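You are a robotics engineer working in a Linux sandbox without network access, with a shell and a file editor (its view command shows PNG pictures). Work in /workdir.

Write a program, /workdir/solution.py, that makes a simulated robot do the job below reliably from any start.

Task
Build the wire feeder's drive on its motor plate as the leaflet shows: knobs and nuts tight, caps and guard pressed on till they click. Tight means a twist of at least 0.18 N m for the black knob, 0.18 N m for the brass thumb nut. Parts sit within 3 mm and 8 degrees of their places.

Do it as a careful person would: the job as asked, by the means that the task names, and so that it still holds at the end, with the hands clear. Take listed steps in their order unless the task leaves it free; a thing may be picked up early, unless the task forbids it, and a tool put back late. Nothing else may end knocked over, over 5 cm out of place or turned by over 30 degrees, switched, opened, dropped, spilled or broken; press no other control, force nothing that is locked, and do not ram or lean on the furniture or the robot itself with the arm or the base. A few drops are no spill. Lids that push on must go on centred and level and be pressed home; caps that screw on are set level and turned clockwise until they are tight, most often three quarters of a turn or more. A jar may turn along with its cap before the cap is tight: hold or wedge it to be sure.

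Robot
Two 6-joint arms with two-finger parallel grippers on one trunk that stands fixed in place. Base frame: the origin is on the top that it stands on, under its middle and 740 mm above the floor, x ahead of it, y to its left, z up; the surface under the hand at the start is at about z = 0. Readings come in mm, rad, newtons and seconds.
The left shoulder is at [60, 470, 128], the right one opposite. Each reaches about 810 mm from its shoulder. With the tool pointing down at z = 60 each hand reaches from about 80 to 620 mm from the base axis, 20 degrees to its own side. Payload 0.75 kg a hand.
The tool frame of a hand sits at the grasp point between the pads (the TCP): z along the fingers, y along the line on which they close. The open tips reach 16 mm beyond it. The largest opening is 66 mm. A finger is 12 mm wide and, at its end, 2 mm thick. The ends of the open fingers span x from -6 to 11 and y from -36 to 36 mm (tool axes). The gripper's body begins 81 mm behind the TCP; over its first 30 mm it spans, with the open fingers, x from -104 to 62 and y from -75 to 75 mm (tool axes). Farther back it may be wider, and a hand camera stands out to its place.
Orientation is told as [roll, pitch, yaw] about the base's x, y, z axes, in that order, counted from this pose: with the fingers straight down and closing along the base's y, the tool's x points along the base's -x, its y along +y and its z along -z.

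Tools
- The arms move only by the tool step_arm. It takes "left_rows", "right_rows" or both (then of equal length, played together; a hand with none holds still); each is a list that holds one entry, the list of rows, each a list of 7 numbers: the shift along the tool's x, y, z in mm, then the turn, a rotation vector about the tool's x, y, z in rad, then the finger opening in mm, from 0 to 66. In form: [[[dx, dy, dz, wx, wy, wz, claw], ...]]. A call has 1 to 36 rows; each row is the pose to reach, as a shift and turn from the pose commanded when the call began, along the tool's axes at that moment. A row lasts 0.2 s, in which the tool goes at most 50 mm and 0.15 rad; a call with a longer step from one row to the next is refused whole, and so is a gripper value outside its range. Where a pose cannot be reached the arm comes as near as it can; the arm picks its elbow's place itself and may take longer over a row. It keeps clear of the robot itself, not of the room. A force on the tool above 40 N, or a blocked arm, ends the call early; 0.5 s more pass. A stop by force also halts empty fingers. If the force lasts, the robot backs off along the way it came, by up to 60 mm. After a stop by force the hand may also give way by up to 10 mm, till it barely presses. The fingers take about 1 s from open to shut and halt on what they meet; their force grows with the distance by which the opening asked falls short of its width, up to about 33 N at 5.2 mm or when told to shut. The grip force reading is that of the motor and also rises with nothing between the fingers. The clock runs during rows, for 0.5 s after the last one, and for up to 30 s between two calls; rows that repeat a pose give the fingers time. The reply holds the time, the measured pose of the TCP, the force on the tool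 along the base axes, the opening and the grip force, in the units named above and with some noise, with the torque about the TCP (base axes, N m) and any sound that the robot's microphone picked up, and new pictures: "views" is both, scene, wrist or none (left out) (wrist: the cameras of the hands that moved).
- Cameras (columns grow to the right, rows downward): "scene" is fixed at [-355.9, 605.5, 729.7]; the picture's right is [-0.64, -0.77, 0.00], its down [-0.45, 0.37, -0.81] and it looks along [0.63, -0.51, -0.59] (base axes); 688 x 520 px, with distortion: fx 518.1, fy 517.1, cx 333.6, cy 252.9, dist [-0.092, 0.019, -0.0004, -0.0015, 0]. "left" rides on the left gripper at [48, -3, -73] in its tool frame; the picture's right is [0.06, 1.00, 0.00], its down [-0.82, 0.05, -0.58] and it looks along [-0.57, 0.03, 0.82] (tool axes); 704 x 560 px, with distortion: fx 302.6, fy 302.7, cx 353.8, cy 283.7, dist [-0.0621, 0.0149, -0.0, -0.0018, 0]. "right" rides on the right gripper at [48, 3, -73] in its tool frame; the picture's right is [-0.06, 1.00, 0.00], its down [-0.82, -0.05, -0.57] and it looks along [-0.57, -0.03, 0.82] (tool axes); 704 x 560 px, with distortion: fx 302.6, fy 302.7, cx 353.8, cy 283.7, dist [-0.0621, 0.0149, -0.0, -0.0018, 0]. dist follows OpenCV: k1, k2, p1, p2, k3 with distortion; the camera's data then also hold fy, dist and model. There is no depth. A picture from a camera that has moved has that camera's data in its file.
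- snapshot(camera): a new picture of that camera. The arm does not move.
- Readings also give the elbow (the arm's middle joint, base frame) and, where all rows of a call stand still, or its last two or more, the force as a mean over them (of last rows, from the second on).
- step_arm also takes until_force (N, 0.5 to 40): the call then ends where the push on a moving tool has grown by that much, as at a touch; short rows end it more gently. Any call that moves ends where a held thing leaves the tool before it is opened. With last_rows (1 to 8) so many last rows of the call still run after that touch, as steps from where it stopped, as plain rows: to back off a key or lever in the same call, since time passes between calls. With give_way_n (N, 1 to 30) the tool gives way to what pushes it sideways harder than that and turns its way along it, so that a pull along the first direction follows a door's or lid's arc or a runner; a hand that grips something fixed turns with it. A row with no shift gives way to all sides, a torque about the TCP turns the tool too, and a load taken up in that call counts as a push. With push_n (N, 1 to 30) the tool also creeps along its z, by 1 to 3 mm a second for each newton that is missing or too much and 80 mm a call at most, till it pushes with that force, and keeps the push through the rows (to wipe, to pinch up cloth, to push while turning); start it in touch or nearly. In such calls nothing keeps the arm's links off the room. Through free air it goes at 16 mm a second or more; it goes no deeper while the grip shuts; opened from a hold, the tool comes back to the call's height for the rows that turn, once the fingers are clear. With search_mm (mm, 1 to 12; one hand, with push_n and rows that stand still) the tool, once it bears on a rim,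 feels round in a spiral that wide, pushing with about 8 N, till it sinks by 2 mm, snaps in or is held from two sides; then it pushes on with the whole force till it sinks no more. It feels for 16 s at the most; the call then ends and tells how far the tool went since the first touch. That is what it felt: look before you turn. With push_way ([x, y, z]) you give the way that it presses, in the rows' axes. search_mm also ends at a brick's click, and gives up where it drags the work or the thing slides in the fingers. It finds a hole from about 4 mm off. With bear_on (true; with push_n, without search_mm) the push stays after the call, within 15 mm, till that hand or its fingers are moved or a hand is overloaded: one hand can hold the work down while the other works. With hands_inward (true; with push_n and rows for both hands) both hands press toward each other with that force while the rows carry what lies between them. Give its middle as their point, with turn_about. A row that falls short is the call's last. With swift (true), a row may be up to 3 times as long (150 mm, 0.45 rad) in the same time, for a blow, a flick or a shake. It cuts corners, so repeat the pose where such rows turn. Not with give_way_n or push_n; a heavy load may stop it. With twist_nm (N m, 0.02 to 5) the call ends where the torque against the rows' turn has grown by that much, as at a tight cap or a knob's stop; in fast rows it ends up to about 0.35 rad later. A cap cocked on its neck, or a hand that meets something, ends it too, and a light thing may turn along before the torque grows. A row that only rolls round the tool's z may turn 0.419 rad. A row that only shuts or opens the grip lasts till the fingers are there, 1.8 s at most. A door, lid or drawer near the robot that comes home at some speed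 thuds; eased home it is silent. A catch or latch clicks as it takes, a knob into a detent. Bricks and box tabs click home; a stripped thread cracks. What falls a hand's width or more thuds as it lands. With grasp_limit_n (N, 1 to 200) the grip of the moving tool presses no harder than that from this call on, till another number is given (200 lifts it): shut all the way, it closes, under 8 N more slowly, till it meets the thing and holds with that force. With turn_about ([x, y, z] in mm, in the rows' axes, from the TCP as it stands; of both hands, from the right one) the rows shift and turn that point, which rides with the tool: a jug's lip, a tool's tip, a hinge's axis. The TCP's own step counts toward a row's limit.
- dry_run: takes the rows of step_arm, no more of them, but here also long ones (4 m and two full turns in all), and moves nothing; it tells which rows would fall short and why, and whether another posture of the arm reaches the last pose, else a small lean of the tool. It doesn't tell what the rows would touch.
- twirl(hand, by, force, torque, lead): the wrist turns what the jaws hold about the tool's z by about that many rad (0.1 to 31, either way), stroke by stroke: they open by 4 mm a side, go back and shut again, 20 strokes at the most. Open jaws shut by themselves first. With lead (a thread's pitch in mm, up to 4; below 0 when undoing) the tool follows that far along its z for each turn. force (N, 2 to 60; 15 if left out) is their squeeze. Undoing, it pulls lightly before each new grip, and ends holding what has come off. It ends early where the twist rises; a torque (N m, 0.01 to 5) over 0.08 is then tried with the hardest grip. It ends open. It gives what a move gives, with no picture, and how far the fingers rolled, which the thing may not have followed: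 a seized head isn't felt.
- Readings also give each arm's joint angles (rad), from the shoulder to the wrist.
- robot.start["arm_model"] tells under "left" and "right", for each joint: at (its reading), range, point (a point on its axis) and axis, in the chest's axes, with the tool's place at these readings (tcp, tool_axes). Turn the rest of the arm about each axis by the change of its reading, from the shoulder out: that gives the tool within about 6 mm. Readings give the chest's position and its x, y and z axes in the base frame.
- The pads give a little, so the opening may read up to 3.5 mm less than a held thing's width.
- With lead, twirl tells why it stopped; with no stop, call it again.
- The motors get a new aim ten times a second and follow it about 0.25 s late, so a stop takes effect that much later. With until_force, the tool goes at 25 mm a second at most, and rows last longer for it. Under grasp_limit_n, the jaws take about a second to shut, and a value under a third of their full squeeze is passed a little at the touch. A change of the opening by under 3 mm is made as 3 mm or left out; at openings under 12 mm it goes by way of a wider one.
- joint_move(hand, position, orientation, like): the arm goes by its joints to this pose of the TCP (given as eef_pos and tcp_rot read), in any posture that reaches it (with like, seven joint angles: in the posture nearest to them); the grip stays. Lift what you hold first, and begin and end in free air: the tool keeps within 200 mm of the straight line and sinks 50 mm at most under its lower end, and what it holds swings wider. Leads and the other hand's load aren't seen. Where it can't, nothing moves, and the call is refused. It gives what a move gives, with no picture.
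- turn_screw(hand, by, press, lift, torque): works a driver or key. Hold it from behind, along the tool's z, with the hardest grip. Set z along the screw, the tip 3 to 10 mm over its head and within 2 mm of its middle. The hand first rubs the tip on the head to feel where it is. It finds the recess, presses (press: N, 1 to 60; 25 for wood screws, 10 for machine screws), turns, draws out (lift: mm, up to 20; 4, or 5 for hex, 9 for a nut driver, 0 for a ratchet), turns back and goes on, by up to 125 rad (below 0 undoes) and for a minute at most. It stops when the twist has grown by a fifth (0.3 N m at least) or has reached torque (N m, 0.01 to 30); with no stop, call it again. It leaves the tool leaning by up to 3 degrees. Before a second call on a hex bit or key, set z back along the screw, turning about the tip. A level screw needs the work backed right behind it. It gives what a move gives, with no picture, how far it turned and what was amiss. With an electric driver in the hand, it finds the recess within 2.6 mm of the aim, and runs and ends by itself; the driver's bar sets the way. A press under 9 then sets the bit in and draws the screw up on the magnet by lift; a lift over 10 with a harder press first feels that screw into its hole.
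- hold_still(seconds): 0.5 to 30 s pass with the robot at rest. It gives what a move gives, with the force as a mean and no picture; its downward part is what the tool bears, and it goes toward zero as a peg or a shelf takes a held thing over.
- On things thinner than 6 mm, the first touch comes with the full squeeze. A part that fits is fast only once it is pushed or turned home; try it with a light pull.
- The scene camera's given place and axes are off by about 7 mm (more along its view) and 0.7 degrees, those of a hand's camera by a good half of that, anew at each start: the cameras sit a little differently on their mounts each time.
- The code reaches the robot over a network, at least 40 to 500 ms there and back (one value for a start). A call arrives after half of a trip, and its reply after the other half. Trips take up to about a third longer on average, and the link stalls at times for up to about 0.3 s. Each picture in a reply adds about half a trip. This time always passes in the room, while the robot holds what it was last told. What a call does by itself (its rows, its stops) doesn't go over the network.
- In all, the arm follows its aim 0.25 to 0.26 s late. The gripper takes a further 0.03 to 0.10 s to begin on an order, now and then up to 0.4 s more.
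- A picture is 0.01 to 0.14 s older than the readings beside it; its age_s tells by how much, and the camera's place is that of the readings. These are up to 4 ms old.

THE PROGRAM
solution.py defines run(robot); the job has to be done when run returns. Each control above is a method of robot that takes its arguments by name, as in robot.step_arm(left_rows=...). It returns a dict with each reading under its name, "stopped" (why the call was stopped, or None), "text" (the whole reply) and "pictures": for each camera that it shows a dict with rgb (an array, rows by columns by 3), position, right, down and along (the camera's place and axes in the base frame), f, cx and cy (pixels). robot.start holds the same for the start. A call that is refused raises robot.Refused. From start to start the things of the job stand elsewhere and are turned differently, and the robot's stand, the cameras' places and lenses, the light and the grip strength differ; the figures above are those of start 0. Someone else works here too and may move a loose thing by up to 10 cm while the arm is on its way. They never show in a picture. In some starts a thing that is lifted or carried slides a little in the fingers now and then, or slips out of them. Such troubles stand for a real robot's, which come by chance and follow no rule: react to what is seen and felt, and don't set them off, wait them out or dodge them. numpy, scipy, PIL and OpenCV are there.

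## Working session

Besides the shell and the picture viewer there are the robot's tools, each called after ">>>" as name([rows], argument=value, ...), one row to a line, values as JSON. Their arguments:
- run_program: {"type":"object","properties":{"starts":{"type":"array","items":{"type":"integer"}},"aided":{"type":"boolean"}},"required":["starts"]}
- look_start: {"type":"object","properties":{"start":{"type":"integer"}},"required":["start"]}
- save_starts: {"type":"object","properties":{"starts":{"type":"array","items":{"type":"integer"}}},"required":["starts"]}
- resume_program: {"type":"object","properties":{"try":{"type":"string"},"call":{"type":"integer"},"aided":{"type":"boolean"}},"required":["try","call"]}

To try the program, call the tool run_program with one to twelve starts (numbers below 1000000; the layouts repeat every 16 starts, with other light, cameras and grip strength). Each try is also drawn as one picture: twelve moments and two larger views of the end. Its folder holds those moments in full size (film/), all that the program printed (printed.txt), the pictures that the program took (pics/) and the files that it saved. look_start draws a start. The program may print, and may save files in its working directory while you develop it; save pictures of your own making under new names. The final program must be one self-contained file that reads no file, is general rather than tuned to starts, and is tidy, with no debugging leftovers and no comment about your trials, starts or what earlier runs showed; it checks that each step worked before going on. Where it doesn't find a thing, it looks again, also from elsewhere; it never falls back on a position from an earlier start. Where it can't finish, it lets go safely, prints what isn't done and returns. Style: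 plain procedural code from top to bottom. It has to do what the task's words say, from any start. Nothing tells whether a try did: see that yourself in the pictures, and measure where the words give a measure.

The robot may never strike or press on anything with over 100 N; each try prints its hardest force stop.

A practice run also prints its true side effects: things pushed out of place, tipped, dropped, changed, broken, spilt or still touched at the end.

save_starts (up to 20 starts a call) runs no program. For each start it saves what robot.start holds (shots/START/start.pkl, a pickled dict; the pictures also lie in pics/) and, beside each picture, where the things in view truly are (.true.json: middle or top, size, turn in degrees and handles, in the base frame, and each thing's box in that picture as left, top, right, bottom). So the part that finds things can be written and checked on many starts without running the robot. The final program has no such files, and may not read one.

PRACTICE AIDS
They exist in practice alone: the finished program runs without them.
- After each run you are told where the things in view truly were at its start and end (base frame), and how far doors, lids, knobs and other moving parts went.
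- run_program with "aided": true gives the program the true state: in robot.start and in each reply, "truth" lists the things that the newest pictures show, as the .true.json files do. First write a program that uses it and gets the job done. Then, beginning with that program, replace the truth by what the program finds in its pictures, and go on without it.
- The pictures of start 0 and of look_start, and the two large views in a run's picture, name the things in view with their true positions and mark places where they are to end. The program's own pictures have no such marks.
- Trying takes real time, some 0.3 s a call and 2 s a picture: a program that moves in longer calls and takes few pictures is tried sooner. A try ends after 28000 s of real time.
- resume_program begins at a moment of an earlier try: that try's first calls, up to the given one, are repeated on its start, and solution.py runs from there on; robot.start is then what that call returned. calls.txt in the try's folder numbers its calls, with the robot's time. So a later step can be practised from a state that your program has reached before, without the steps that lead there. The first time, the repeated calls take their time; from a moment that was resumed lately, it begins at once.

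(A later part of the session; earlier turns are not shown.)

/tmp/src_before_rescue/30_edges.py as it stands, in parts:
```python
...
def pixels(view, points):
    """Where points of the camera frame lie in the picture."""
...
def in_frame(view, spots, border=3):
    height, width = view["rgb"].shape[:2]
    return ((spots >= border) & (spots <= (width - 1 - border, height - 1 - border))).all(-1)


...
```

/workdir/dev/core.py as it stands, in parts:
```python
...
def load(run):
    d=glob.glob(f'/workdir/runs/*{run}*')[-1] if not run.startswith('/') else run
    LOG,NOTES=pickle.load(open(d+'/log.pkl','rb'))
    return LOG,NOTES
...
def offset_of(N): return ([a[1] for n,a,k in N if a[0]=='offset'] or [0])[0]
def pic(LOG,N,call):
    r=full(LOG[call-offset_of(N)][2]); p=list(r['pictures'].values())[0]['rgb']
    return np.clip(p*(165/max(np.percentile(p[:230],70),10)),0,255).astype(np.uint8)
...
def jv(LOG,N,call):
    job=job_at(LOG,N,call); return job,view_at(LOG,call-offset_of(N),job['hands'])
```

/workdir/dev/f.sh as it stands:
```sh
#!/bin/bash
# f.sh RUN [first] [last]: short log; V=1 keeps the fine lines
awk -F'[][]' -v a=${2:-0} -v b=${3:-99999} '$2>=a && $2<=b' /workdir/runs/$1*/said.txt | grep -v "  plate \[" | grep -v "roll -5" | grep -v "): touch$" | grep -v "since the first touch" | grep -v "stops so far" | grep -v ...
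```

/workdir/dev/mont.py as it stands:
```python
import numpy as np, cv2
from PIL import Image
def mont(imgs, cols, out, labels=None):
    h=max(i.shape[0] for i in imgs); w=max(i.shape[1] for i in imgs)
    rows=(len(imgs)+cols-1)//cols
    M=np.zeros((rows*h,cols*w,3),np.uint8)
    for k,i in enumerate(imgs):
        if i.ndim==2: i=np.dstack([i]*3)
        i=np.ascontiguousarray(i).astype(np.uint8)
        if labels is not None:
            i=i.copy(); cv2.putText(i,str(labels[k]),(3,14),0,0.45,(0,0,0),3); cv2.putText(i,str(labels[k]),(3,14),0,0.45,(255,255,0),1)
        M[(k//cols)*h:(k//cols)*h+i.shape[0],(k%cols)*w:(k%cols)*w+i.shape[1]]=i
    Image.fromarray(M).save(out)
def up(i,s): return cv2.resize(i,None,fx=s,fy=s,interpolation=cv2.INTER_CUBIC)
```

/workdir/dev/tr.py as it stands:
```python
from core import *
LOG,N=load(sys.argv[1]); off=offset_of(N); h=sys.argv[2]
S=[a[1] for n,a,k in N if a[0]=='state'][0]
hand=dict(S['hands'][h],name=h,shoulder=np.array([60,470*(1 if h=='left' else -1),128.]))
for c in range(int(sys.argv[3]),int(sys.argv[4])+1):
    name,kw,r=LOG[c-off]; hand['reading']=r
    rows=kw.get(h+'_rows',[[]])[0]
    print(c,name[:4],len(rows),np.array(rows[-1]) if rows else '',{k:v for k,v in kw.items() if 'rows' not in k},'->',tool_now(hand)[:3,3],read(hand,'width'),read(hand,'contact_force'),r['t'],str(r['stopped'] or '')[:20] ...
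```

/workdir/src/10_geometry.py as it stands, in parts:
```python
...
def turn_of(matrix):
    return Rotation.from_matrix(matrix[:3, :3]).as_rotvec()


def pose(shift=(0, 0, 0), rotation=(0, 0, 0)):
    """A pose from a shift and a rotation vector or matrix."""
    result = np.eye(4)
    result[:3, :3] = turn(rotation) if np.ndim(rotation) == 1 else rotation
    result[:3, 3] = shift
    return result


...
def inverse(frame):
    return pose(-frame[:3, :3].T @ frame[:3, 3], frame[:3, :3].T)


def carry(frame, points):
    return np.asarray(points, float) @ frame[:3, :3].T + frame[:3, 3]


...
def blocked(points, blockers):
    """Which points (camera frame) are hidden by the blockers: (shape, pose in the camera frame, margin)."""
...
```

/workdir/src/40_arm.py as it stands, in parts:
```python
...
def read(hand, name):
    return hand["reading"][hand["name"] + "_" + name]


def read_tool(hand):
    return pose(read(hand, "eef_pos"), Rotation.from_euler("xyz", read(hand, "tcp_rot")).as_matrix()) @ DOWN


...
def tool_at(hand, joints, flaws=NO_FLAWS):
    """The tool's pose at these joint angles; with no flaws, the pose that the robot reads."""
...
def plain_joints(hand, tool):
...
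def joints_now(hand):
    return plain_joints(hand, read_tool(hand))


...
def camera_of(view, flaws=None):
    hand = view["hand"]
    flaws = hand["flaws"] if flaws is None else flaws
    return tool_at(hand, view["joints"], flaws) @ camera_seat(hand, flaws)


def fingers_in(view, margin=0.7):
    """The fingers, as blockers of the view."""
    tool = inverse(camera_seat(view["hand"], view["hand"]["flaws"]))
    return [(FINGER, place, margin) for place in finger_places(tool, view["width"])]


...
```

```bash
cd /workdir/dev; V=1 W=150 ./f.sh 029_start44 562 637 | grep -v "held\|roll"; python3 - <<'EOF'
from core import *
LOG,N=load('029_start44'); print([i for i in range(560,640) if LOG[i][2].get('pictures')])
EOF
```

```text
[562] examine red cap [0.3, 0.0, 0.4, 0.1, 0.2, -0.0, 0.5] [0.1, -0.0, 1.5, -0.0, -0.1, -0.0, 0.5] [0.4, -0.1, 1.6, -0.2, -7.5, -0.0, 0.6]
[562] mounted? red cap True True
[564] examine black middle guide [-0.0, 0.1, -0.2, -0.0, 0.4, -0.2, 0.5] [-1.1, -1.2, 4.4, -0.1, -0.2, 4.9, 0.5] [2.4, 0.1, 1.3, 0.1, -7.8, -0.3, 0.4]
[567] examine blue inlet guide [0.6, -0.9, -0.7, 0.1, -0.3, -0.1, 0.6] [0.2, -0.3, 0.9, -0.4, -0.1, -0.3, 0.5] [1.2, -1.4, 1.9, -4.6, -5.0, 0.4, 0.4]
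[570] examine brass outlet guide [-1.7, 2.3, 0.7, -0.0, 0.1, -8.2, 0.2] [-1.1, 0.8, 13.9, 0.3, 0.4, 6.2, 0.2] [-0.9, 2.0, 0.4, -15.1, -0.3, -1.1, 0.3]
[572] examine brass outlet guide [-0.6, 2.1, -1.2, 0.4, -0.3, -9.3, 0.2] [-1.1, 0.9, 11.9, -0.1, -0.5, -5.4, 0.2] [3.4, -3.2, 6.4, 0.1, 14.2, -0.9, 0.
[574] examine brass outlet guide [-0.8, 2.4, 1.4, -0.7, -0.9, -2.4, 0.4] [-1.1, 1.1, 3.0, -0.1, -0.2, -1.1, 0.4] [-0.8, 1.6, 0.7, -7.5, -0.3, -0.5, 0.
[574] direct right 0.9 0.4
[577] pick red cap right [397.6 -436.6 5.7] [[397.0, -435.2, 6.8], 1.0]
[581] at grip [0.2 -0.6 -0.3] 0.7
[582] width 18.5 18
[585] offset [0.5 -1.6 14.9 0.1 0.1 0.2]
[590] lined [0.1 -0.5 15.8]
[591] down [0.4 0.8 0.3] [-0.3, 0.2, 3.4]
[592] offset [0.4 0.2 0.3 -0.0 0.0 0.0]
[593] TEXT ['heard: snap']
[593] press [249.2 -77.5 91.6] [-5.3, -10.3, 24.7] snap
[597] examine red cap [0.0, 0.1, -0.1, 0.0, 0.0, 0.0, 0.8] [-0.8, -0.7, 3.8, 0.1, -0.0, 0.0, 0.7] [-1.0, -0.9, 5.6, 5.4, -5.6, -0.0, 0.7]
[597] mounted? red cap True True
[597] direct right 0.8 0.4
[599] pick orange gear guard right [433.0 -262.3 16.2] [[431.6, -262.4, 18.4], 0.9]
[602] at grip [-0.3 0.3 -0.3] 0.7
[603] width 14.2 13.9
[606] offset [0.2 -1.4 27.2 -0.3 0.0 0.0]
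[612] lined [0.3 -0.7 27.2 ]
[613] down [0.5 -0.3 1.9] [0.8, -1.6, 2.9]
[614] offset [0.0 -0.8 2.0 0.0 0.1 -0. ]
[615] TEXT ['heard: snap']
[615] press [179.2 -46.7 91.2] [-2.5, -11.0, 23.6] snap
[617] jumped [8.4 -0.0 -0.7 ]
[620] examine orange gear guard [0.7, -0.4, 0.8, -0.3, 0.3, -0.3, 0.7] [0.8, -0.4, 1.1, -0.3, 0.1, -0.3, 0.7] [-1.2, -1.1, 2.1, -2.5, 5.0, -0.3, 0.6]
[620] mounted? orange gear guard True True
[623] examine black middle guide [-0.0, 1.3, -0.5, 0.4, -0.0, 0.5, 0.6] [-0.1, -1.1, 1.6, 0.3, 0.1, 0.2, 0.6] [-0.1, -2.6, 1.1, -7.3, 0.1, 0.2, 0.5]
[627] examine blue inlet guide [-0.2, -0.0, 0.9, 0.0, -0.2, 0.6, 0.6] [-1.1, -0.0, 1.8, 0.0, -0.1, 0.5, 0.6] [-0.9, 2.5, 1.6, 6.4, 0.1, 2.8, 0.5]
[630] examine brass outlet guide [0.7, 1.7, 1.5, 0.6, 0.5, -4.8, 0.3] [-0.0, 1.3, 1.7, -0.1, 0.3, 5.9, 0.3] [-3.9, 1.5, 2.5, 0.8, 14.7, 3.2, 0.4]
[632] examine brass outlet guide [-0.4, 2.5, -1.9, -0.6, -0.4, -8.8, 0.2] [1.0, -1.1, 9.5, -0.0, 0.1, -6.4, 0.1] [1.6, 2.1, 0.2, -13.3, -7.2, 0.6, 0.2
[635] examine brass outlet guide [-0.6, 2.3, -1.3, 0.0, -0.2, -9.4, 0.2] [-1.2, 1.0, 10.5, 0.1, -0.3, -1.1, 0.2] [3.3, -3.1, 6.0, -0.1, 14.6, 0.4, 0.2
[637] examine brass outlet guide [-1.3, 2.4, 1.0, -0.4, 0.1, -7.6, 0.3] [-1.3, 1.2, 7.3, -0.1, -0.5, -0.6, 0.4] [1.0, -0.5, 3.0, -13.1, -8.2, -0.6, 0.
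[637] search brass outlet guide [228.2 -119.1 60. ]
[562, 564, 567, 570, 572, 574, 577, 581, 585, 592, 597, 599, 602, 606, 614, 620, 623, 627, 630, 632, 635, 637]
```

```bash
cd /workdir/dev; V=1 W=150 ./f.sh 029_start44 352 562 | grep -E "examine|mounted|jumped|felt|STOP|not ins|SLID" | cut -c1-100; cat > t2.py <<'EOF'
from core import *
run=sys.argv[1]; LOG,N=load(run); ims=[]; L=[]; spot=np.array(eval(sys.argv[4]))
for c in range(int(sys.argv[2]),int(sys.argv[3])):
    if not LOG[c-offset_of(N)][2].get('pictures'): continue
    job,v=jv(LOG,N,c); p=carry(inverse(camera_of(v))@job['plate'],spot); u=pixels(v,p)
    if in_frame(v,u,20) and 0<p[2]<220 and not blocked(p[None],fingers_in(v))[0]:
        r=int(40*v['f']/p[2]); x,y=u.astype(int); im=pic(LOG,N,c)[max(y-r,0):y+r,max(x-r,0):x+r]; ims.append(up(im,280/max(im.shape))); L.append(c)
mont(ims,7,'/workdir/pics/t.png',L); print(L)
EOF
python3 t2.py 029_start44 340 575 "(8,-72,15)"
```

```text
[352] felt [1.6 0.0 0.8] [-6.9, 11.5, 10.9]
[355] jumped [8.0 0.6 -3.8]
[358] examine green pressure arm [0.1, 1.1, 1.1, 1.4, 0.6, 0.4, 0.7] [-0.0, 1.1, 1.5, 1.3, 0.6, 0.5,
[358] mounted? green pressure arm True True
[360] examine black middle guide [-0.1, 0.1, -0.2, -0.5, 0.3, 0.5, 0.6] [-0.2, -0.2, 1.6, 0.1, -0.2,
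[362] examine blue inlet guide [0.7, 0.1, -0.3, 0.0, 0.3, 0.5, 0.6] [-0.8, -0.9, 3.0, 0.2, 0.4, 1.3,
[365] examine brass outlet guide [-0.8, 0.1, 0.1, 0.4, 0.1, -0.6, 0.5] [-1.3, 0.8, 1.7, 0.6, -0.4, -
[383] felt [-0.8 -0.9 -0.6 ] [4.1, -7.9, 7.8]
[385] jumped [-8.1 5.6 -1.5]
[388] examine green pressure arm [-0.1, 0.4, -0.8, 0.7, -0.6, -0.9, 0.8] [-0.2, 0.7, 0.1, 0.3, -0.3,
[388] mounted? green pressure arm True True
[422] STOP left hand: the torque grew by the amount asked
[431] examine brass thumb nut [0.1, 0.2, 0.4, -0.6, 0.2, -0.0, 0.7] [-0.0, 0.9, 2.2, -0.3, -0.0, 0.0
[431] mounted? brass thumb nut True True
[445] felt [0.3 0.2 9.3] [-2.1, -2.0, 4.8]
[465] STOP right hand: the torque grew by the amount asked
[474] examine brass thumb nut [0.1, -0.9, 0.6, 0.2, 0.2, 0.0, 0.8] [0.1, -1.2, 1.6, 0.3, 0.2, -0.0, 
[474] mounted? brass thumb nut True True
[490] examine silver pressure roll [0.4, -0.4, 0.2, -0.0, -0.3, 0.0, 0.7] [0.8, -0.2, 1.1, 0.4, -1.0
[490] mounted? silver pressure roll True True
[506] felt [-0.5 -0.4 0.3] [7.6, -4.4, 8.9]
[508] jumped [-6.7 3.8 -1.5]
[511] examine silver pressure roll [-0.4, -0.1, 1.1, -0.2, -0.7, -0.0, 0.8] [-0.2, -0.1, 1.5, -0.3, 
[511] mounted? silver pressure roll True True
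[525] slid? [4.7, 0.3, -5.2, 0.3, 8.0, -0.0] 0.6 SLID
[527] slid? [3.3, 0.2, 10.6, 0.1, -22.4, 0.0] 0.6 SLID
[527] not inserted
[530] slid? [-12.1, -0.3, -1.0, 0.2, 25.2, -0.1] 0.7 SLID
[559] jumped [-1.0 -3.4 -2.1 ]
[562] examine red cap [0.3, 0.0, 0.4, 0.1, 0.2, -0.0, 0.5] [0.1, -0.0, 1.5, -0.0, -0.1, -0.0, 0.5] [
[562] mounted? red cap True True
[360, 365, 376, 384, 388, 431, 441, 474, 500, 511, 521, 527, 562, 570, 572, 574]
```

View /workdir/pics/t.png

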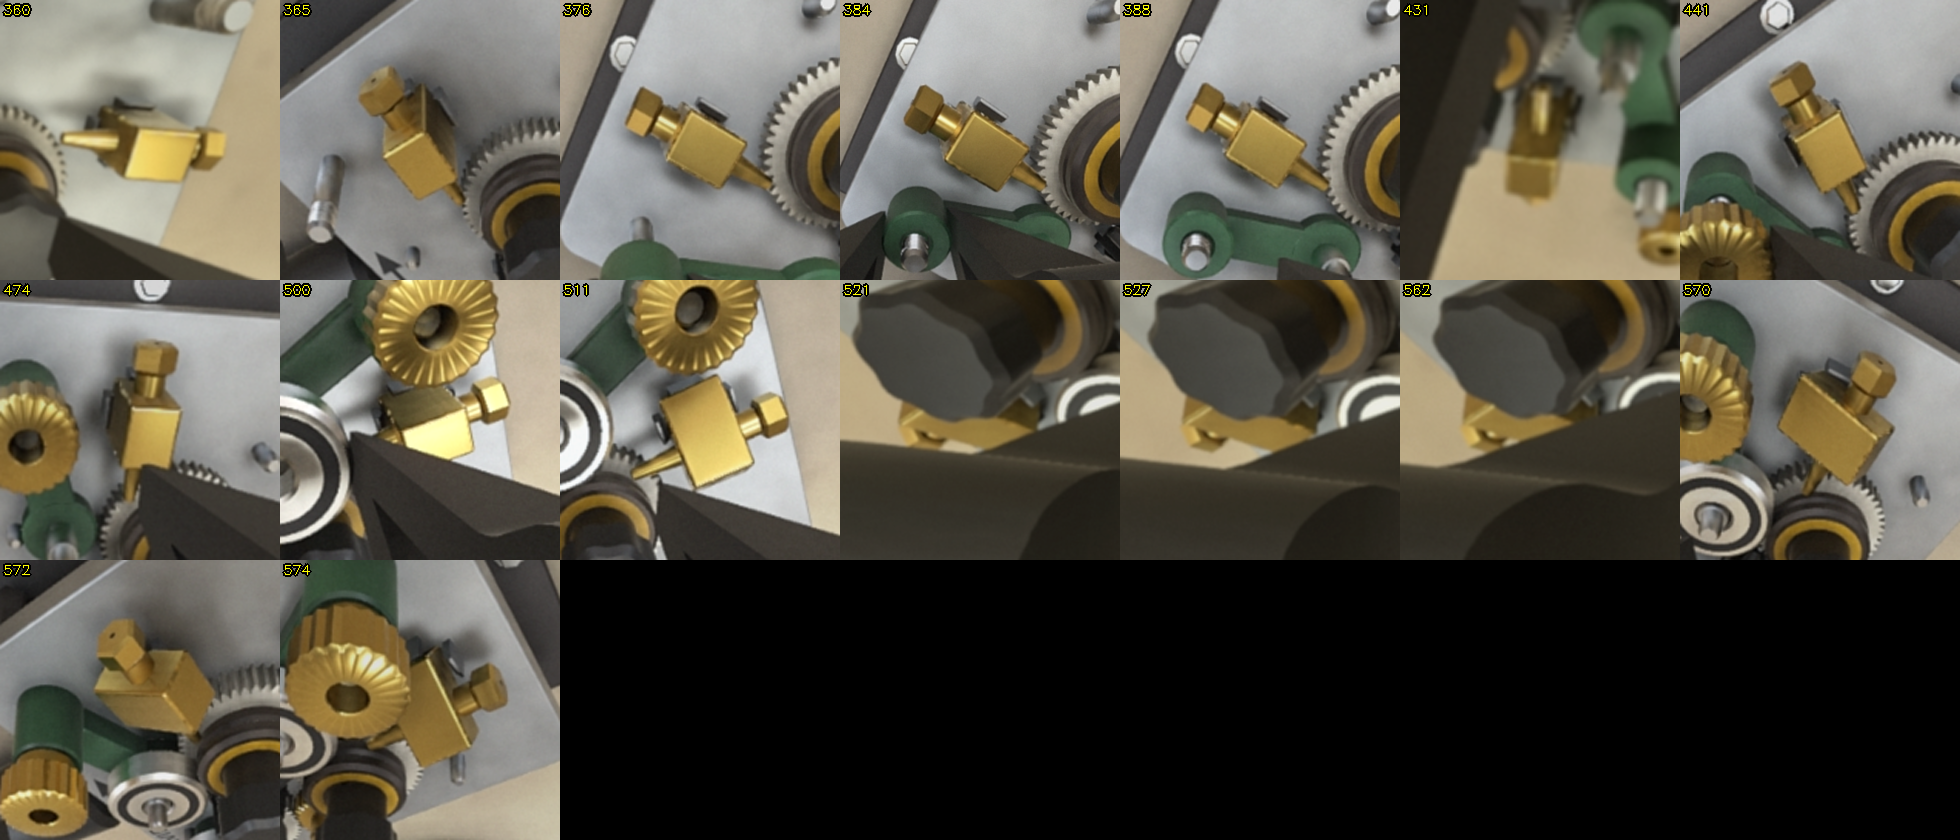

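```bash
cd /workdir/dev; python3 tr.py 029_start44 right 499 510 | cut -c1-210; python3 tr.py 029_start44 left 348 356 | cut -c1-210;  python3 tr.py 029_start44 right 612 618 | cut -c1-210; python3 - <<'EOF'
from core import *
LOG,N=load('029_start44')
for i in (504,505,506): print(i,[l[:400] for l in LOG[i][2]['text'].split('\n') if not l.startswith(('left_','chest'))])
EOF
```

```text
499 step 4 [ 4.4   0.58 12.15 -0.    0.    0.01  0.  ] {} -> [247.48 -78.73 111.06] 35.8 [-0.2, 0.5, 0.6] 1458.6  
500 step 1 [0. 0. 0. 0. 0. 0. 0.] {'views': 'wrist'} -> [247.48 -78.92 110.85] 35.8 [0.2, 0.9, 0.5] 1459.5  
501 step 7 [-1.42  0.36  2.27  0.01 -0.02 -0.    0.  ] {} -> [247.1  -79.21 108.13] 35.8 [-0.3, 0.8, 0.9] 1462.2  
502 step 7 [-0.51 -0.05 -0.61 -0.   -0.   -0.    0.  ] {} -> [246.8  -78.51 110.07] 35.8 [0.6, 0.5, 1.1] 1464.3  
503 step 14 [-2.37 -0.67 34.19  0.   -0.   -0.01  0.  ] {'until_force': 7.0} -> [246.97 -78.8   81.09] 35.8 [-0.7, -0.6, 0.5] 1467.6 stopped in row 13 (r 
504 step 10 [0. 0. 0. 0. 0. 0. 0.] {'push_n': 6.0} -> [247.2  -78.62  81.09] 35.8 [-0.5, -1.3, 6.5] 1470.3  
505 step 3 [0. 0. 0. 0. 0. 0. 0.] {'push_n': 10.0, 'search_mm': 3.0} -> [246.14 -79.51  80.13] 35.8 [6.8, -3.9, 7.1] 1487.2  
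506 step 7 [0. 0. 0. 0. 0. 0. 0.] {'give_way_n': 1.0} -> [246.04 -79.41  80.14] 35.8 [7.6, -4.4, 8.9] 1489.4  
507 step 1 [0. 0. 0. 0. 0. 0. 0.] {'views': 'wrist'} -> [246.03 -79.43  80.11] 35.8 [7.2, -3.9, 8.4] 1490.3  
508 step 1 [ 0.   0.   0.   0.   0.   0.  43.6] {} -> [239.28 -75.63  78.54] 43.3 [7.6, 0.0, 3.9] 1492.1  
509 step 5 [ 10.46  -2.49 -19.2    0.03   0.01   0.04  43.6 ] {} -> [238.56 -77.23  81.57] 43.3 [3.9, 2.3, -1.2] 1493.8  
510 step 6 [ 11.21   0.18 -38.37   0.01   0.01   0.02  43.6 ] {} -> [236.91 -78.82 121.04] 43.7 [-0.9, 0.1, -1.4] 1495.7  
348 step 7 [ 1.79  0.96 -0.61  0.01  0.    0.01  0.  ] {} -> [259.9   27.04 120.3 ] 20.5 [1.1, 0.2, 1.3] 1006.2  
349 step 18 [ 0.39  0.18 47.72 -0.    0.   -0.    0.  ] {'until_force': 7.0} -> [259.91  26.65  78.63] 20.5 [1.0, -1.2, 1.9] 1010.3 stopped in row 17 (l 
350 step 10 [0. 0. 0. 0. 0. 0. 0.] {'push_n': 6.0} -> [260.01  26.45  78.62] 20.5 [-1.6, 3.1, 9.4] 1013.0  
351 step 3 [0. 0. 0. 0. 0. 0. 0.] {'push_n': 10.0, 'search_mm': 3.0} -> [261.15  27.14  77.51] 20.5 [-7.1, 10.5, 9.8] 1029.9  
352 step 7 [0. 0. 0. 0. 0. 0. 0.] {'give_way_n': 1.0} -> [261.15  27.14  77.51] 20.5 [-6.9, 11.5, 10.9] 1032.0  
353 step 1 [0. 0. 0. 0. 0. 0. 0.] {'views': 'wrist'} -> [261.15  27.04  77.52] 20.5 [-7.8, 11.1, 11.4] 1033.0  
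354 step 2 [0.   0.   0.   0.   0.   0.01 0.  ] {} -> [261.15  27.04  77.52] 20.5 [-6.9, 11.0, 10.6] 1035.3  
355 step 1 [ 0.  0.  0.  0.  0.  0. 40.] {} -> [269.18  27.68  73.68] 39.6 [-0.6, 2.8, 1.0] 1036.5  
356 step 6 [ -8.24  -0.53 -24.55  -0.03  -0.01   0.02  40.  ] {} -> [262.57  26.47  82.61] 39.6 [-0.2, 0.0, -1.9] 1038.4  
612 step 7 [ 1.13  0.71  0.22  0.   -0.    0.    0.  ] {} -> [179.11 -46.85 117.53] 12.7 [0.2, 0.6, 1.6] 1806.8  
613 step 13 [-0.86  2.52 31.06 -0.   -0.   -0.01  0.  ] {'until_force': 7.0} -> [179.29 -46.47  92.29] 12.7 [0.8, -1.6, 2.9] 1809.9 stopped in row 12 (r 
614 step 1 [0. 0. 0. 0. 0. 0. 0.] {'views': 'wrist'} -> [179.19 -46.47  92.39] 12.7 [-0.5, -1.1, 0.8] 1810.8  
615 step 8 [0. 0. 0. 0. 0. 0. 0.] {'push_n': 24.0} -> [179.21 -46.75  91.25] 12.7 [-2.5, -11.0, 23.6] 1813.6  snap
616 step 7 [0. 0. 0. 0. 0. 0. 0.] {'give_way_n': 1.0} -> [179.22 -46.75  91.26] 12.7 [-3.8, -10.7, 24.1] 1815.8  
617 step 1 [ 0.   0.   0.   0.   0.   0.  31.9] {} -> [187.68 -46.76  90.56] 31.7 [0.9, -7.8, 17.6] 1816.9  
618 step 5 [ -4.29   8.7  -20.07   0.    -0.03  -0.01  31.9 ] {} -> [170.36 -43.24  90.76] 31.9 [0.3, 2.8, 0.3] 1818.6  
504 ['t: 1470.3', 'right_eef_pos: [250.3, -83.8, 78.0]', 'right_tcp_rot: [0.023, 0.059, 2.827]', 'right_contact_force: [-0.5, -1.3, 6.5]', 'right_mean force: [-1.08, -1.67, 5.9]', 'right_moment: [-0.16, 0.01, -0.03]', 'right_width: 35.8', 'right_grip_force: 32.9', 'right_joint angles: [1.141, 0.339, 0.0, 1.62, -0.066, 1.199, -1.662]', 'right_elbow: [124.9, -328.0, 391.0]', "right joints allow a turn about the tool's z of: [4.712, -1.396]"]
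505 ['t: 1487.2', 'right_eef_pos: [249.2, -84.5, 77.2]', 'right_tcp_rot: [-0.002, 0.075, 2.758]', 'right_contact_force: [6.8, -3.9, 7.1]', 'right_mean force: [3.18, 0.1, 8.45]', 'right_moment: [-0.02, -0.05, 0.03]', 'right_width: 35.8', 'right_grip_force: 32.7', 'right_joint angles: [1.15, 0.325, 0.0, 1.648, -0.084, 1.166, -1.576]', 'right_elbow: [122.0, -331.0, 392.9]', "right joints allow a turn about the tool's z of: [4.538, -1.396]", 'the right tool went since the first touch: [-1.5, -0.3, -0.6]']
506 ['t: 1489.4', 'right_eef_pos: [249.1, -84.4, 77.2]', 'right_tcp_rot: [-0.002, 0.075, 2.761]', 'right_contact_force: [7.6, -4.4, 8.9]', 'right_mean force: [6.73, -3.87, 8.42]', 'right_moment: [-0.04, -0.05, -0.03]', 'right_width: 35.8', 'right_grip_force: 32.4', 'right_joint angles: [1.15, 0.325, 0.0, 1.648, -0.084, 1.168, -1.58]', 'right_elbow: [122.0, -331.0, 392.9]', "right joints allow a turn about the tool's z of: [4.538, -1.396]"]
```

```bash
cd /workdir/dev; cat stiff.py; python3 - <<'EOF'
from core import *
LOG,N=load('029_start44')
print(LOG[503][2]['stopped'])
EOF
```

```text
def build(job):
    for hand in job['hands'].values():
        clear_way(job, hand)
        spot = carry(job['plate'], (ARM_POST[0], hand['side'] * ARM_POST[1], 25 + 16))
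        tool = upright(*spot, -0.6 * hand['side'])
        hand['claw'] = 30
        travel(job, hand, raised(tool, 30)); settle(hand, raised(tool, 20), 1.0, 4); glide(hand, tool)
        set_claw(hand, 0)
        def rep(tag): say(tag, tool_now(hand)[:3, 3], read(hand, 'contact_force'), read(hand, 'moment'), hand['reading']['t'])
        rep('grip')
        for axis, size in ((0, 6), (1, 6), (2, 4), (3, 0.03), (4, 0.03)):
            for k in (1, 1, -1, -1, -1, -1, 1, 1):
                send(hand, [np.eye(6)[axis] * size * k] * 3); note('K', hand['name'], axis, size * k); rep('K%d' % axis)
        for off in ((12, 12, 0), (-12, 0, 6)):
            send(hand, [np.r_[off, 0, 0, 0]] * 3); rep('off')
            send(hand, still(5), give_way_n=1.0); rep('gave')
            send(hand, still(10), give_way_n=1.0); rep('gave')
        send(hand, still(8), push_n=15.0); rep('push')
        send(hand, still(5), give_way_n=1.0); rep('gave')
        set_claw(hand, 30); rep('open')
        back_off(hand, 40); rep('back')
    return []
stopped in row 13 (right hand): the force on the tool changed by as much as was asked; the commanded pose now lies on the row's line, as far along as the tool got
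```

```bash
cd /workdir; python3 - <<'EOF'
import glob,re,collections
D=collections.defaultdict(list)
for f in sorted(glob.glob('runs/02[89]*/said.txt')):
    kind=None; lined=False; cur=None
    for l in open(f):
        m=re.match(r'\[(\d+)\] pick ([a-z ]+) (left|right)',l)
        if m: kind=m.group(2)
        if 'lined' in l: lined=True
        if '  down' in l and lined:
            lined=False; z=float(l.split('[')[2].split(']')[0].split()[2]); cur=[z]; D[kind].append(cur)
        if '  felt' in l: cur.append(float(l.split('[')[2].split(']')[0].split()[2]))
for k,v in D.items():
    import numpy as np
    a=np.array([c[0] for c in v]); print(k,len(a),np.percentile(a,[0,10,50,90]).round(1),[tuple(round(x,1) for x in c) for c in v if len(c)>1])
EOF
```

```text
white gear 29 [-0.3 -0.   0.4  0.7] []
brass pinion 16 [0.2 0.4 1.  1.6] [(1.6, 0.5), (1.7, 1.2), (1.7, 1.1), (1.2, 1.2), (1.2, 0.8)]
black middle guide 15 [-0.8 -0.6 -0.   0.5] [(2.5, 0.0)]
blue inlet guide 15 [0.1 0.2 0.4 2.7] [(4.1, -0.7), (5.9, 0.6)]
brass outlet guide 15 [-1.7 -1.6  0.   2.9] [(1.3, -0.9), (3.9, -1.3), (5.2, 0.2)]
yellow drive roll 29 [-1.  -0.6 -0.4 -0.2] [(6.5, 0.1)]
black knob 28 [6.4 6.9 7.7 8.9] [(9.2, 8.1), (10.6, 8.0), (9.3, 7.4)]
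green pressure arm 29 [-0.2 -0.   0.9 31.7] [(1.9, 0.8), (25.7, 1.2), (32.5, 0.7), (38.7, 0.2), (33.4, 0.6), (1.2, 1.2), (1.3, 0.7), (25.5, 0.0), (31.5, 0.2), (2.0, 0.9), (30.7, -0.6), (31.3, -0.3), (23.9, 0.1)]
brass thumb nut 28 [ 7.   8.1  9.1 10.5] [(11.7, 9.2), (10.1, 9.2), (12.3, 9.3), (11.3, 9.1)]
silver pressure roll 29 [0.7 0.9 1.1 1.6] [(1.3, 1.1), (1.3, 0.1), (1.3, 0.8), (1.6, 0.7), (1.2, 1.0), (1.2, 1.1), (1.5, 0.7), (1.6, 0.7), (1.4, 1.0), (14.1, 1.0), (1.6, 0.5), (1.3, 0.4), (1.2, 1.2)]
red cap 29 [0.1 0.4 0.8 1.4] [(2.9, -0.1)]
orange gear guard 16 [1.4 1.5 2.  9.7] [(3.4, 1.9), (14.3, 1.7), (12.9, 1.5), (6.5, 1.4)]
```

```bash
cd /workdir; grep -l "K0" runs/*/said.txt; cd dev; cat > t2.py <<'EOF'
from core import *
run=[f for f in sorted(glob.glob('/workdir/runs/*/said.txt')) if ' K0 ' in open(f).read()][-1]
LOG,N=load(run[:-9]); off=offset_of(N)
def jac(h,j): 
    t=tool_at(h,j); cols=[]
    for e in 1e-4*np.eye(6):
        u=tool_at(h,j+e); cols.append(np.r_[(u[:3,3]-t[:3,3])/1000,turn_of(u@inverse(t))]/1e-4)
    return np.array(cols).T
for hn in ('left','right'):
    h=dict(name=hn,shoulder=np.array([60,470*(1 if hn=='left' else -1),128.]))
    idx=[n-1 for n,a,k in N if a[0]=='K' and a[1]==hn]; h['reading']=LOG[idx[0]-1][2]; cmd=read_tool(h); D=[];T=[]
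    for i in idx:
        row=np.array(LOG[i][1][hn+'_rows'][0][-1]); cmd=cmd@pose(row[:3],row[3:6]); h['reading']=LOG[i][2]
        j=joints_now(h); D.append(j-plain_joints(h,cmd)); T.append(jac(h,j).T@np.r_[read(h,'contact_force'),read(h,'moment')])
    D,T=np.array(D),np.array(T)
    for k in range(6):
        p=np.polyfit(D[:,k],T[:,k],1); print(hn,k,round(p[0],1),'range',np.ptp(D[:,k]).round(3),'res',(T[:,k]-np.polyval(p,D[:,k])).std().round(3))
EOF
python3 t2.py
```

```text
runs/025_start4/said.txt
left 0 52.0 range 0.044 res 0.258
left 1 -3.1 range 0.032 res 1.999
left 2 165.0 range 0.052 res 0.834
left 3 32.4 range 0.025 res 0.163
left 4 77.4 range 0.047 res 0.942
left 5 4.4 range 0.028 res 0.037
right 0 56.5 range 0.044 res 0.268
right 1 7.0 range 0.029 res 2.027
right 2 161.9 range 0.05 res 0.761
right 3 38.0 range 0.019 res 0.185
right 4 78.6 range 0.053 res 0.93
right 5 6.8 range 0.031 res 0.031
```

```bash
cd /workdir; grep -E "\] (grip|K[0-4]|off|gave|push|open|back) " runs/025_start4/said.txt | head -54 | sed -E 's/  +/ /g' | cut -c1-100
```

```text
[73] grip [308.47 71.94 90.16] [-0.7, -0.1, 5.4] [0.1, 0.03, 0.01] 234.7
[74] K0 [308.39 72.16 90.17] [6.2, -10.0, 7.1] [0.24, 0.22, -0.01] 236.2
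[75] K0 [308.21 72.37 90.08] [11.7, -16.9, 4.9] [0.23, 0.07, 0.03] 237.6
[76] K0 [308.2 72.27 90.18] [3.4, -4.8, 0.0] [-0.31, -0.31, -0.02] 239.0
[77] K0 [308.37 72.05 90.15] [-1.0, 1.9, 2.3] [-0.34, -0.29, -0.02] 240.4
[78] K0 [308.45 71.83 90.14] [-7.8, 11.1, 7.0] [-0.3, -0.13, 0.06] 241.7
[79] K0 [308.63 71.71 90.14] [-13.2, 17.7, 9.3] [-0.23, 0.02, 0.11] 243.2
[80] K0 [308.64 71.71 90.15] [-7.3, 9.2, 13.1] [0.3, 0.33, 0.01] 244.5
[81] K0 [308.47 71.93 90.07] [0.8, -0.3, 9.9] [0.32, 0.29, -0.03] 245.9
[82] K1 [308.48 72.03 90.07] [1.2, -4.3, 9.3] [0.28, 0.24, -0.02] 247.3
[83] K1 [308.39 72.04 90.09] [2.3, -8.5, 8.0] [0.28, 0.05, 0.08] 248.7
[84] K1 [308.39 72.04 90.09] [-0.3, -1.9, -0.1] [-0.25, -0.25, -0.02] 250.1
[85] K1 [308.39 72.04 90.08] [-0.3, 0.8, 1.5] [-0.3, -0.13, -0.06] 251.4
[86] K1 [308.46 71.94 90.05] [-4.3, 7.2, 4.0] [-0.31, -0.05, -0.05] 252.8
[87] K1 [308.55 71.83 90.04] [-4.2, 12.6, 7.1] [-0.33, 0.07, -0.06] 254.2
[88] K1 [308.55 71.83 90.04] [-2.0, 6.4, 7.0] [-0.03, 0.15, 0.02] 255.6
[89] K1 [308.45 71.83 90.04] [0.0, 1.2, 10.1] [0.2, 0.2, 0.02] 257.0
[90] K2 [308.46 71.94 90.04] [-1.5, 3.3, 13.0] [0.3, 0.28, 0.0] 258.4
[91] K2 [308.47 72.05 90.06] [-2.2, 2.9, 17.0] [0.31, 0.26, -0.03] 259.8
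[92] K2 [308.48 72.05 90.06] [-2.6, 5.1, 7.5] [-0.19, -0.16, -0.03] 261.2
[93] K2 [308.47 71.95 90.05] [-2.2, 2.2, 3.1] [-0.33, -0.26, -0.03] 262.6
[94] K2 [308.47 71.94 90.06] [-0.1, 1.0, -2.2] [-0.39, -0.28, -0.03] 264.0
[95] K2 [308.46 71.94 90.05] [0.9, -1.5, -8.4] [-0.39, -0.25, 0.04] 265.4
[96] K2 [308.46 71.94 90.04] [-0.7, 1.3, 0.2] [-0.22, -0.1, -0.05] 266.8
[97] K2 [308.46 71.94 90.05] [-0.4, 1.6, 7.8] [0.1, 0.13, -0.02] 268.1
[98] K3 [308.62 72.1 89.94] [-1.4, 2.0, 10.5] [0.48, -0.1, -0.03] 269.5
[99] K3 [308.8 72.36 89.85] [-1.6, 0.8, 10.0] [0.56, -0.26, -0.05] 270.9
[100] K3 [308.67 72.28 89.81] [-1.8, 1.5, 4.7] [0.16, -0.04, 0.03] 272.3
[101] K3 [308.5 72.03 89.79] [0.3, 0.5, 0.1] [-0.26, -0.02, 0.04] 273.6
[102] K3 [308.41 71.76 89.78] [-1.7, 2.8, 1.8] [-0.59, 0.15, 0.11] 275.0
[103] K3 [308.23 71.53 89.93] [-1.3, 1.9, 1.2] [-0.64, 0.21, 0.0] 276.4
[104] K3 [308.36 71.49 89.79] [-1.1, 3.0, 7.9] [-0.1, -0.01, 0.07] 277.8
[105] K3 [308.56 71.83 89.65] [-0.4, 0.5, 10.1] [0.27, 0.19, -0.06] 279.2
[106] K4 [308.76 71.79 89.69] [-0.6, 2.2, 1.3] [-0.27, -0.33, -0.01] 280.6
[107] K4 [309.16 71.64 89.51] [-0.4, 1.3, 1.3] [-0.31, -0.28, 0.0] 282.0
[108] K4 [309.06 71.66 89.5 ] [-0.3, 0.7, 9.9] [0.16, 0.37, -0.02] 283.4
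[109] K4 [308.77 71.91 89.48] [0.1, 0.2, 9.2] [0.21, 0.37, -0.01] 284.8
[110] K4 [308.47 71.96 89.55] [0.0, 0.0, 9.4] [0.17, 0.38, -0.01] 286.1
[111] K4 [308.09 72.24 89.51] [-0.3, 0.6, 9.2] [0.14, 0.43, -0.05] 287.5
[112] K4 [308.27 72.1 89.62] [-0.8, 3.7, 2.1] [-0.34, -0.17, 0.0] 288.9
[113] K4 [308.56 71.95 89.64] [-2.1, 1.4, 0.3] [-0.4, -0.26, 0.05] 290.3
[114] off [308.23 72.38 89.59] [14.7, -26.0, 1.4] [0.22, -0.09, 0.08] 291.6
[115] gave [308.48 72.05 89.66] [-1.6, 0.2, 4.4] [-0.08, 0.09, -0.04] 293.4
[116] gave [308.48 72.05 89.66] [-1.5, -0.2, 1.1] [-0.18, -0.1, -0.05] 296.2
[117] off [308.74 71.72 89.63] [-17.2, 21.0, 15.5] [-0.18, 0.07, 0.07] 297.6
[118] gave [308.58 71.93 89.67] [2.2, -7.5, -3.6] [0.12, -0.19, -0.03] 299.4
[119] gave [308.58 71.93 89.67] [-1.6, -1.7, -1.3] [0.0, -0.01, -0.06] 302.2
[120] push [308.6 72.04 89.59] [-4.1, 2.9, 15.1] [0.46, 0.23, 0.01] 304.6
[121] gave [308.58 71.93 89.58] [-1.0, -1.7, -2.1] [-0.29, -0.14, 0.02] 306.4
[122] open [312.19 75.12 89.7 ] [-0.8, 2.0, -0.3] [-0.15, -0.01, -0.01] 307.8
[123] back [312.67 75.34 135.65] [0.4, -0.3, -1.4] [-0.11, 0.0, 0.0] 309.8
[129] grip [308.22 -75.51 90.04] [-1.7, -3.2, 4.0] [0.11, -0.03, 0.02] 328.8
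[130] K0 [308.15 -75.51 90. ] [4.3, 7.4, 5.6] [-0.25, 0.19, 0.01] 330.2
[131] K0 [308.02 -75.64 89.9 ] [12.1, 17.8, 3.9] [-0.21, 0.05, -0.08] 331.6
```

```bash
cd /workdir/dev; cat > t2.py <<'EOF'
from core import *
import re
for d in sorted(glob.glob('/workdir/runs/02[89]*')):
    LOG,N=load(d); S=open(d+'/said.txt').read()
    for m in re.finditer(r'\[(\d+)\]   felt \[([^\]]*)\]',S):
        c=int(m.group(1)); kind=re.findall(r'pick ([a-z ]+) (?:left|right)',S[:m.start()])[-1]
        hn='left' if 'left_rows' in LOG[c][1] else 'right'; srch='search_mm' in LOG[c-1][1]; first=c-(3 if srch else 2)
        z=[LOG[i][2][hn+'_eef_pos'][2] for i in range(first,c+1)]; zf=float(m.group(2).split()[2])
        if z[0]-z[-1]+zf>2.2+(8 if 'knob' in kind or 'nut' in kind else 0): print(d[-2:],c,kind[:12],np.round(np.array(z)-z[-1]+zf,1),LOG[first][2][hn+'_contact_force'],LOG[c-1][2][hn+'_contact_force'],LOG[c][2][hn+'_contact_force'], round(LOG[c-1][2]['t']-LOG[c-2][2]['t']))
EOF
python3 t2.py; grep -h jumped ../runs/02[89]*/said.txt | awk -F'[][]' '{split($4,a," "); d=sqrt(a[1]^2+a[2]^2); if (d>4) printf "%.0f ", d}'
```

```text
21 346 green pressu [25.7  1.2  1.2] [-1.1, 3.0, -2.4] [-0.5, -0.3, 6.9] [-0.4, -0.1, 5.2] 3
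24 204 brass outlet [ 3.9 -1.4 -1.3] [-2.3, -5.2, -1.2] [-0.2, -1.9, 4.0] [-0.9, -0.6, 3.8] 3
24 629 orange gear  [3.4 1.9 1.9] [-0.6, 0.5, 1.5] [0.2, 2.1, 6.1] [-0.7, 2.1, 5.4] 3
32 444 green pressu [32.5 13.   0.8  0.7] [-0.8, -0.1, -1.9] [4.3, -0.8, 8.3] [5.9, -1.3, 8.6] 18
32 477 green pressu [38.7 33.5  0.1  0.2] [1.9, 4.4, 0.6] [-0.7, -2.0, 0.2] [-0.3, -1.5, -1.2] 4
32 579 brass thumb  [11.7  9.2  9.2] [-1.6, 2.9, -0.5] [-2.0, 3.7, 3.7] [-1.3, 4.4, 4.8] 3
36 180 brass outlet [5.2 0.1 0.2] [-1.6, -2.1, -1.3] [-0.7, -2.2, 2.9] [-1.6, -2.4, 1.5] 3
36 287 black knob [10.6  8.   8. ] [-0.8, -3.1, 0.1] [-1.6, -2.9, 3.4] [-1.3, -3.8, 4.4] 3
36 355 green pressu [33.2 21.1  0.6  0.6] [-0.4, -1.4, -1.2] [3.9, 7.4, 1.5] [3.8, 7.4, 2.0] 19
38 265 yellow drive [6.5 0.1 0.1] [0.3, 0.5, -1.4] [-0.9, 1.4, 4.6] [-0.1, 1.0, 5.0] 3
39 185 blue inlet g [ 4.1 -0.8 -0.7] [-0.5, 1.5, -0.9] [-1.9, 0.4, 4.7] [-0.4, 0.1, 3.0] 3
39 604 red cap [ 2.9 -0.2 -0.1] [3.4, 6.2, 1.8] [0.3, 1.6, 5.0] [-0.1, 0.6, 3.9] 2
39 655 orange gear  [14.2 12.8  1.7  1.7] [-0.1, -4.0, -1.2] [-0.1, -0.4, 0.8] [-0.1, -1.5, -0.3] 5
39 664 orange gear  [12.9 12.9  1.4  1.5] [-1.2, -1.3, -1.1] [0.1, -2.5, 0.2] [-0.9, -1.8, -0.4] 8
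41 364 green pressu [25.5  0.   0. ] [3.2, -5.9, 0.2] [1.5, -4.3, 0.5] [2.5, -5.0, -0.3] 3
42 161 blue inlet g [5.9 0.6 0.6] [-0.9, 1.6, -1.0] [-2.5, 3.0, 14.2] [-2.7, 2.6, 13.5] 3
42 363 green pressu [31.4  0.2  0.2] [2.3, 5.0, 0.4] [3.0, 6.2, 2.7] [3.3, 5.8, 0.3] 3
42 571 silver press [14.1  1.4  1.1  1. ] [-0.4, 1.0, -0.1] [-7.0, 1.6, 9.2] [-6.6, 1.4, 9.8] 17
44 383 green pressu [30.4  7.2 -0.6 -0.6] [-0.9, 0.1, -1.9] [3.1, -7.7, 7.0] [4.1, -7.9, 7.8] 18
44 445 brass thumb  [12.3  9.3  9.3] [-0.4, -0.9, -1.4] [-1.4, -1.4, 4.5] [-2.1, -2.0, 4.8] 3
46 135 black middle [2.5 0.  0. ] [0.4, -0.9, -1.0] [-1.0, 1.0, 3.7] [0.7, 0.0, 2.2] 3
46 328 green pressu [31.3  9.2 -0.3 -0.3] [0.2, 1.0, -0.1] [5.6, 1.2, 5.2] [6.9, -1.0, 6.7] 18
46 353 green pressu [23.8  0.1  0.1] [1.7, 5.0, 0.6] [0.0, 0.6, 7.3] [0.8, 1.3, 5.6] 3
46 421 brass thumb  [11.2  9.1  9.1] [2.1, 4.4, 4.2] [1.0, 1.1, 2.1] [-1.0, 1.5, 3.1] 3
46 601 orange gear  [6.5 1.4 1.4] [1.4, -1.8, -2.6] [0.3, 0.4, 4.8] [0.1, -0.1, 2.9] 3
4 4 5 9 5 5 9 8 8 6 4 8 5 6 8 10 8 8 6 10 8 
```

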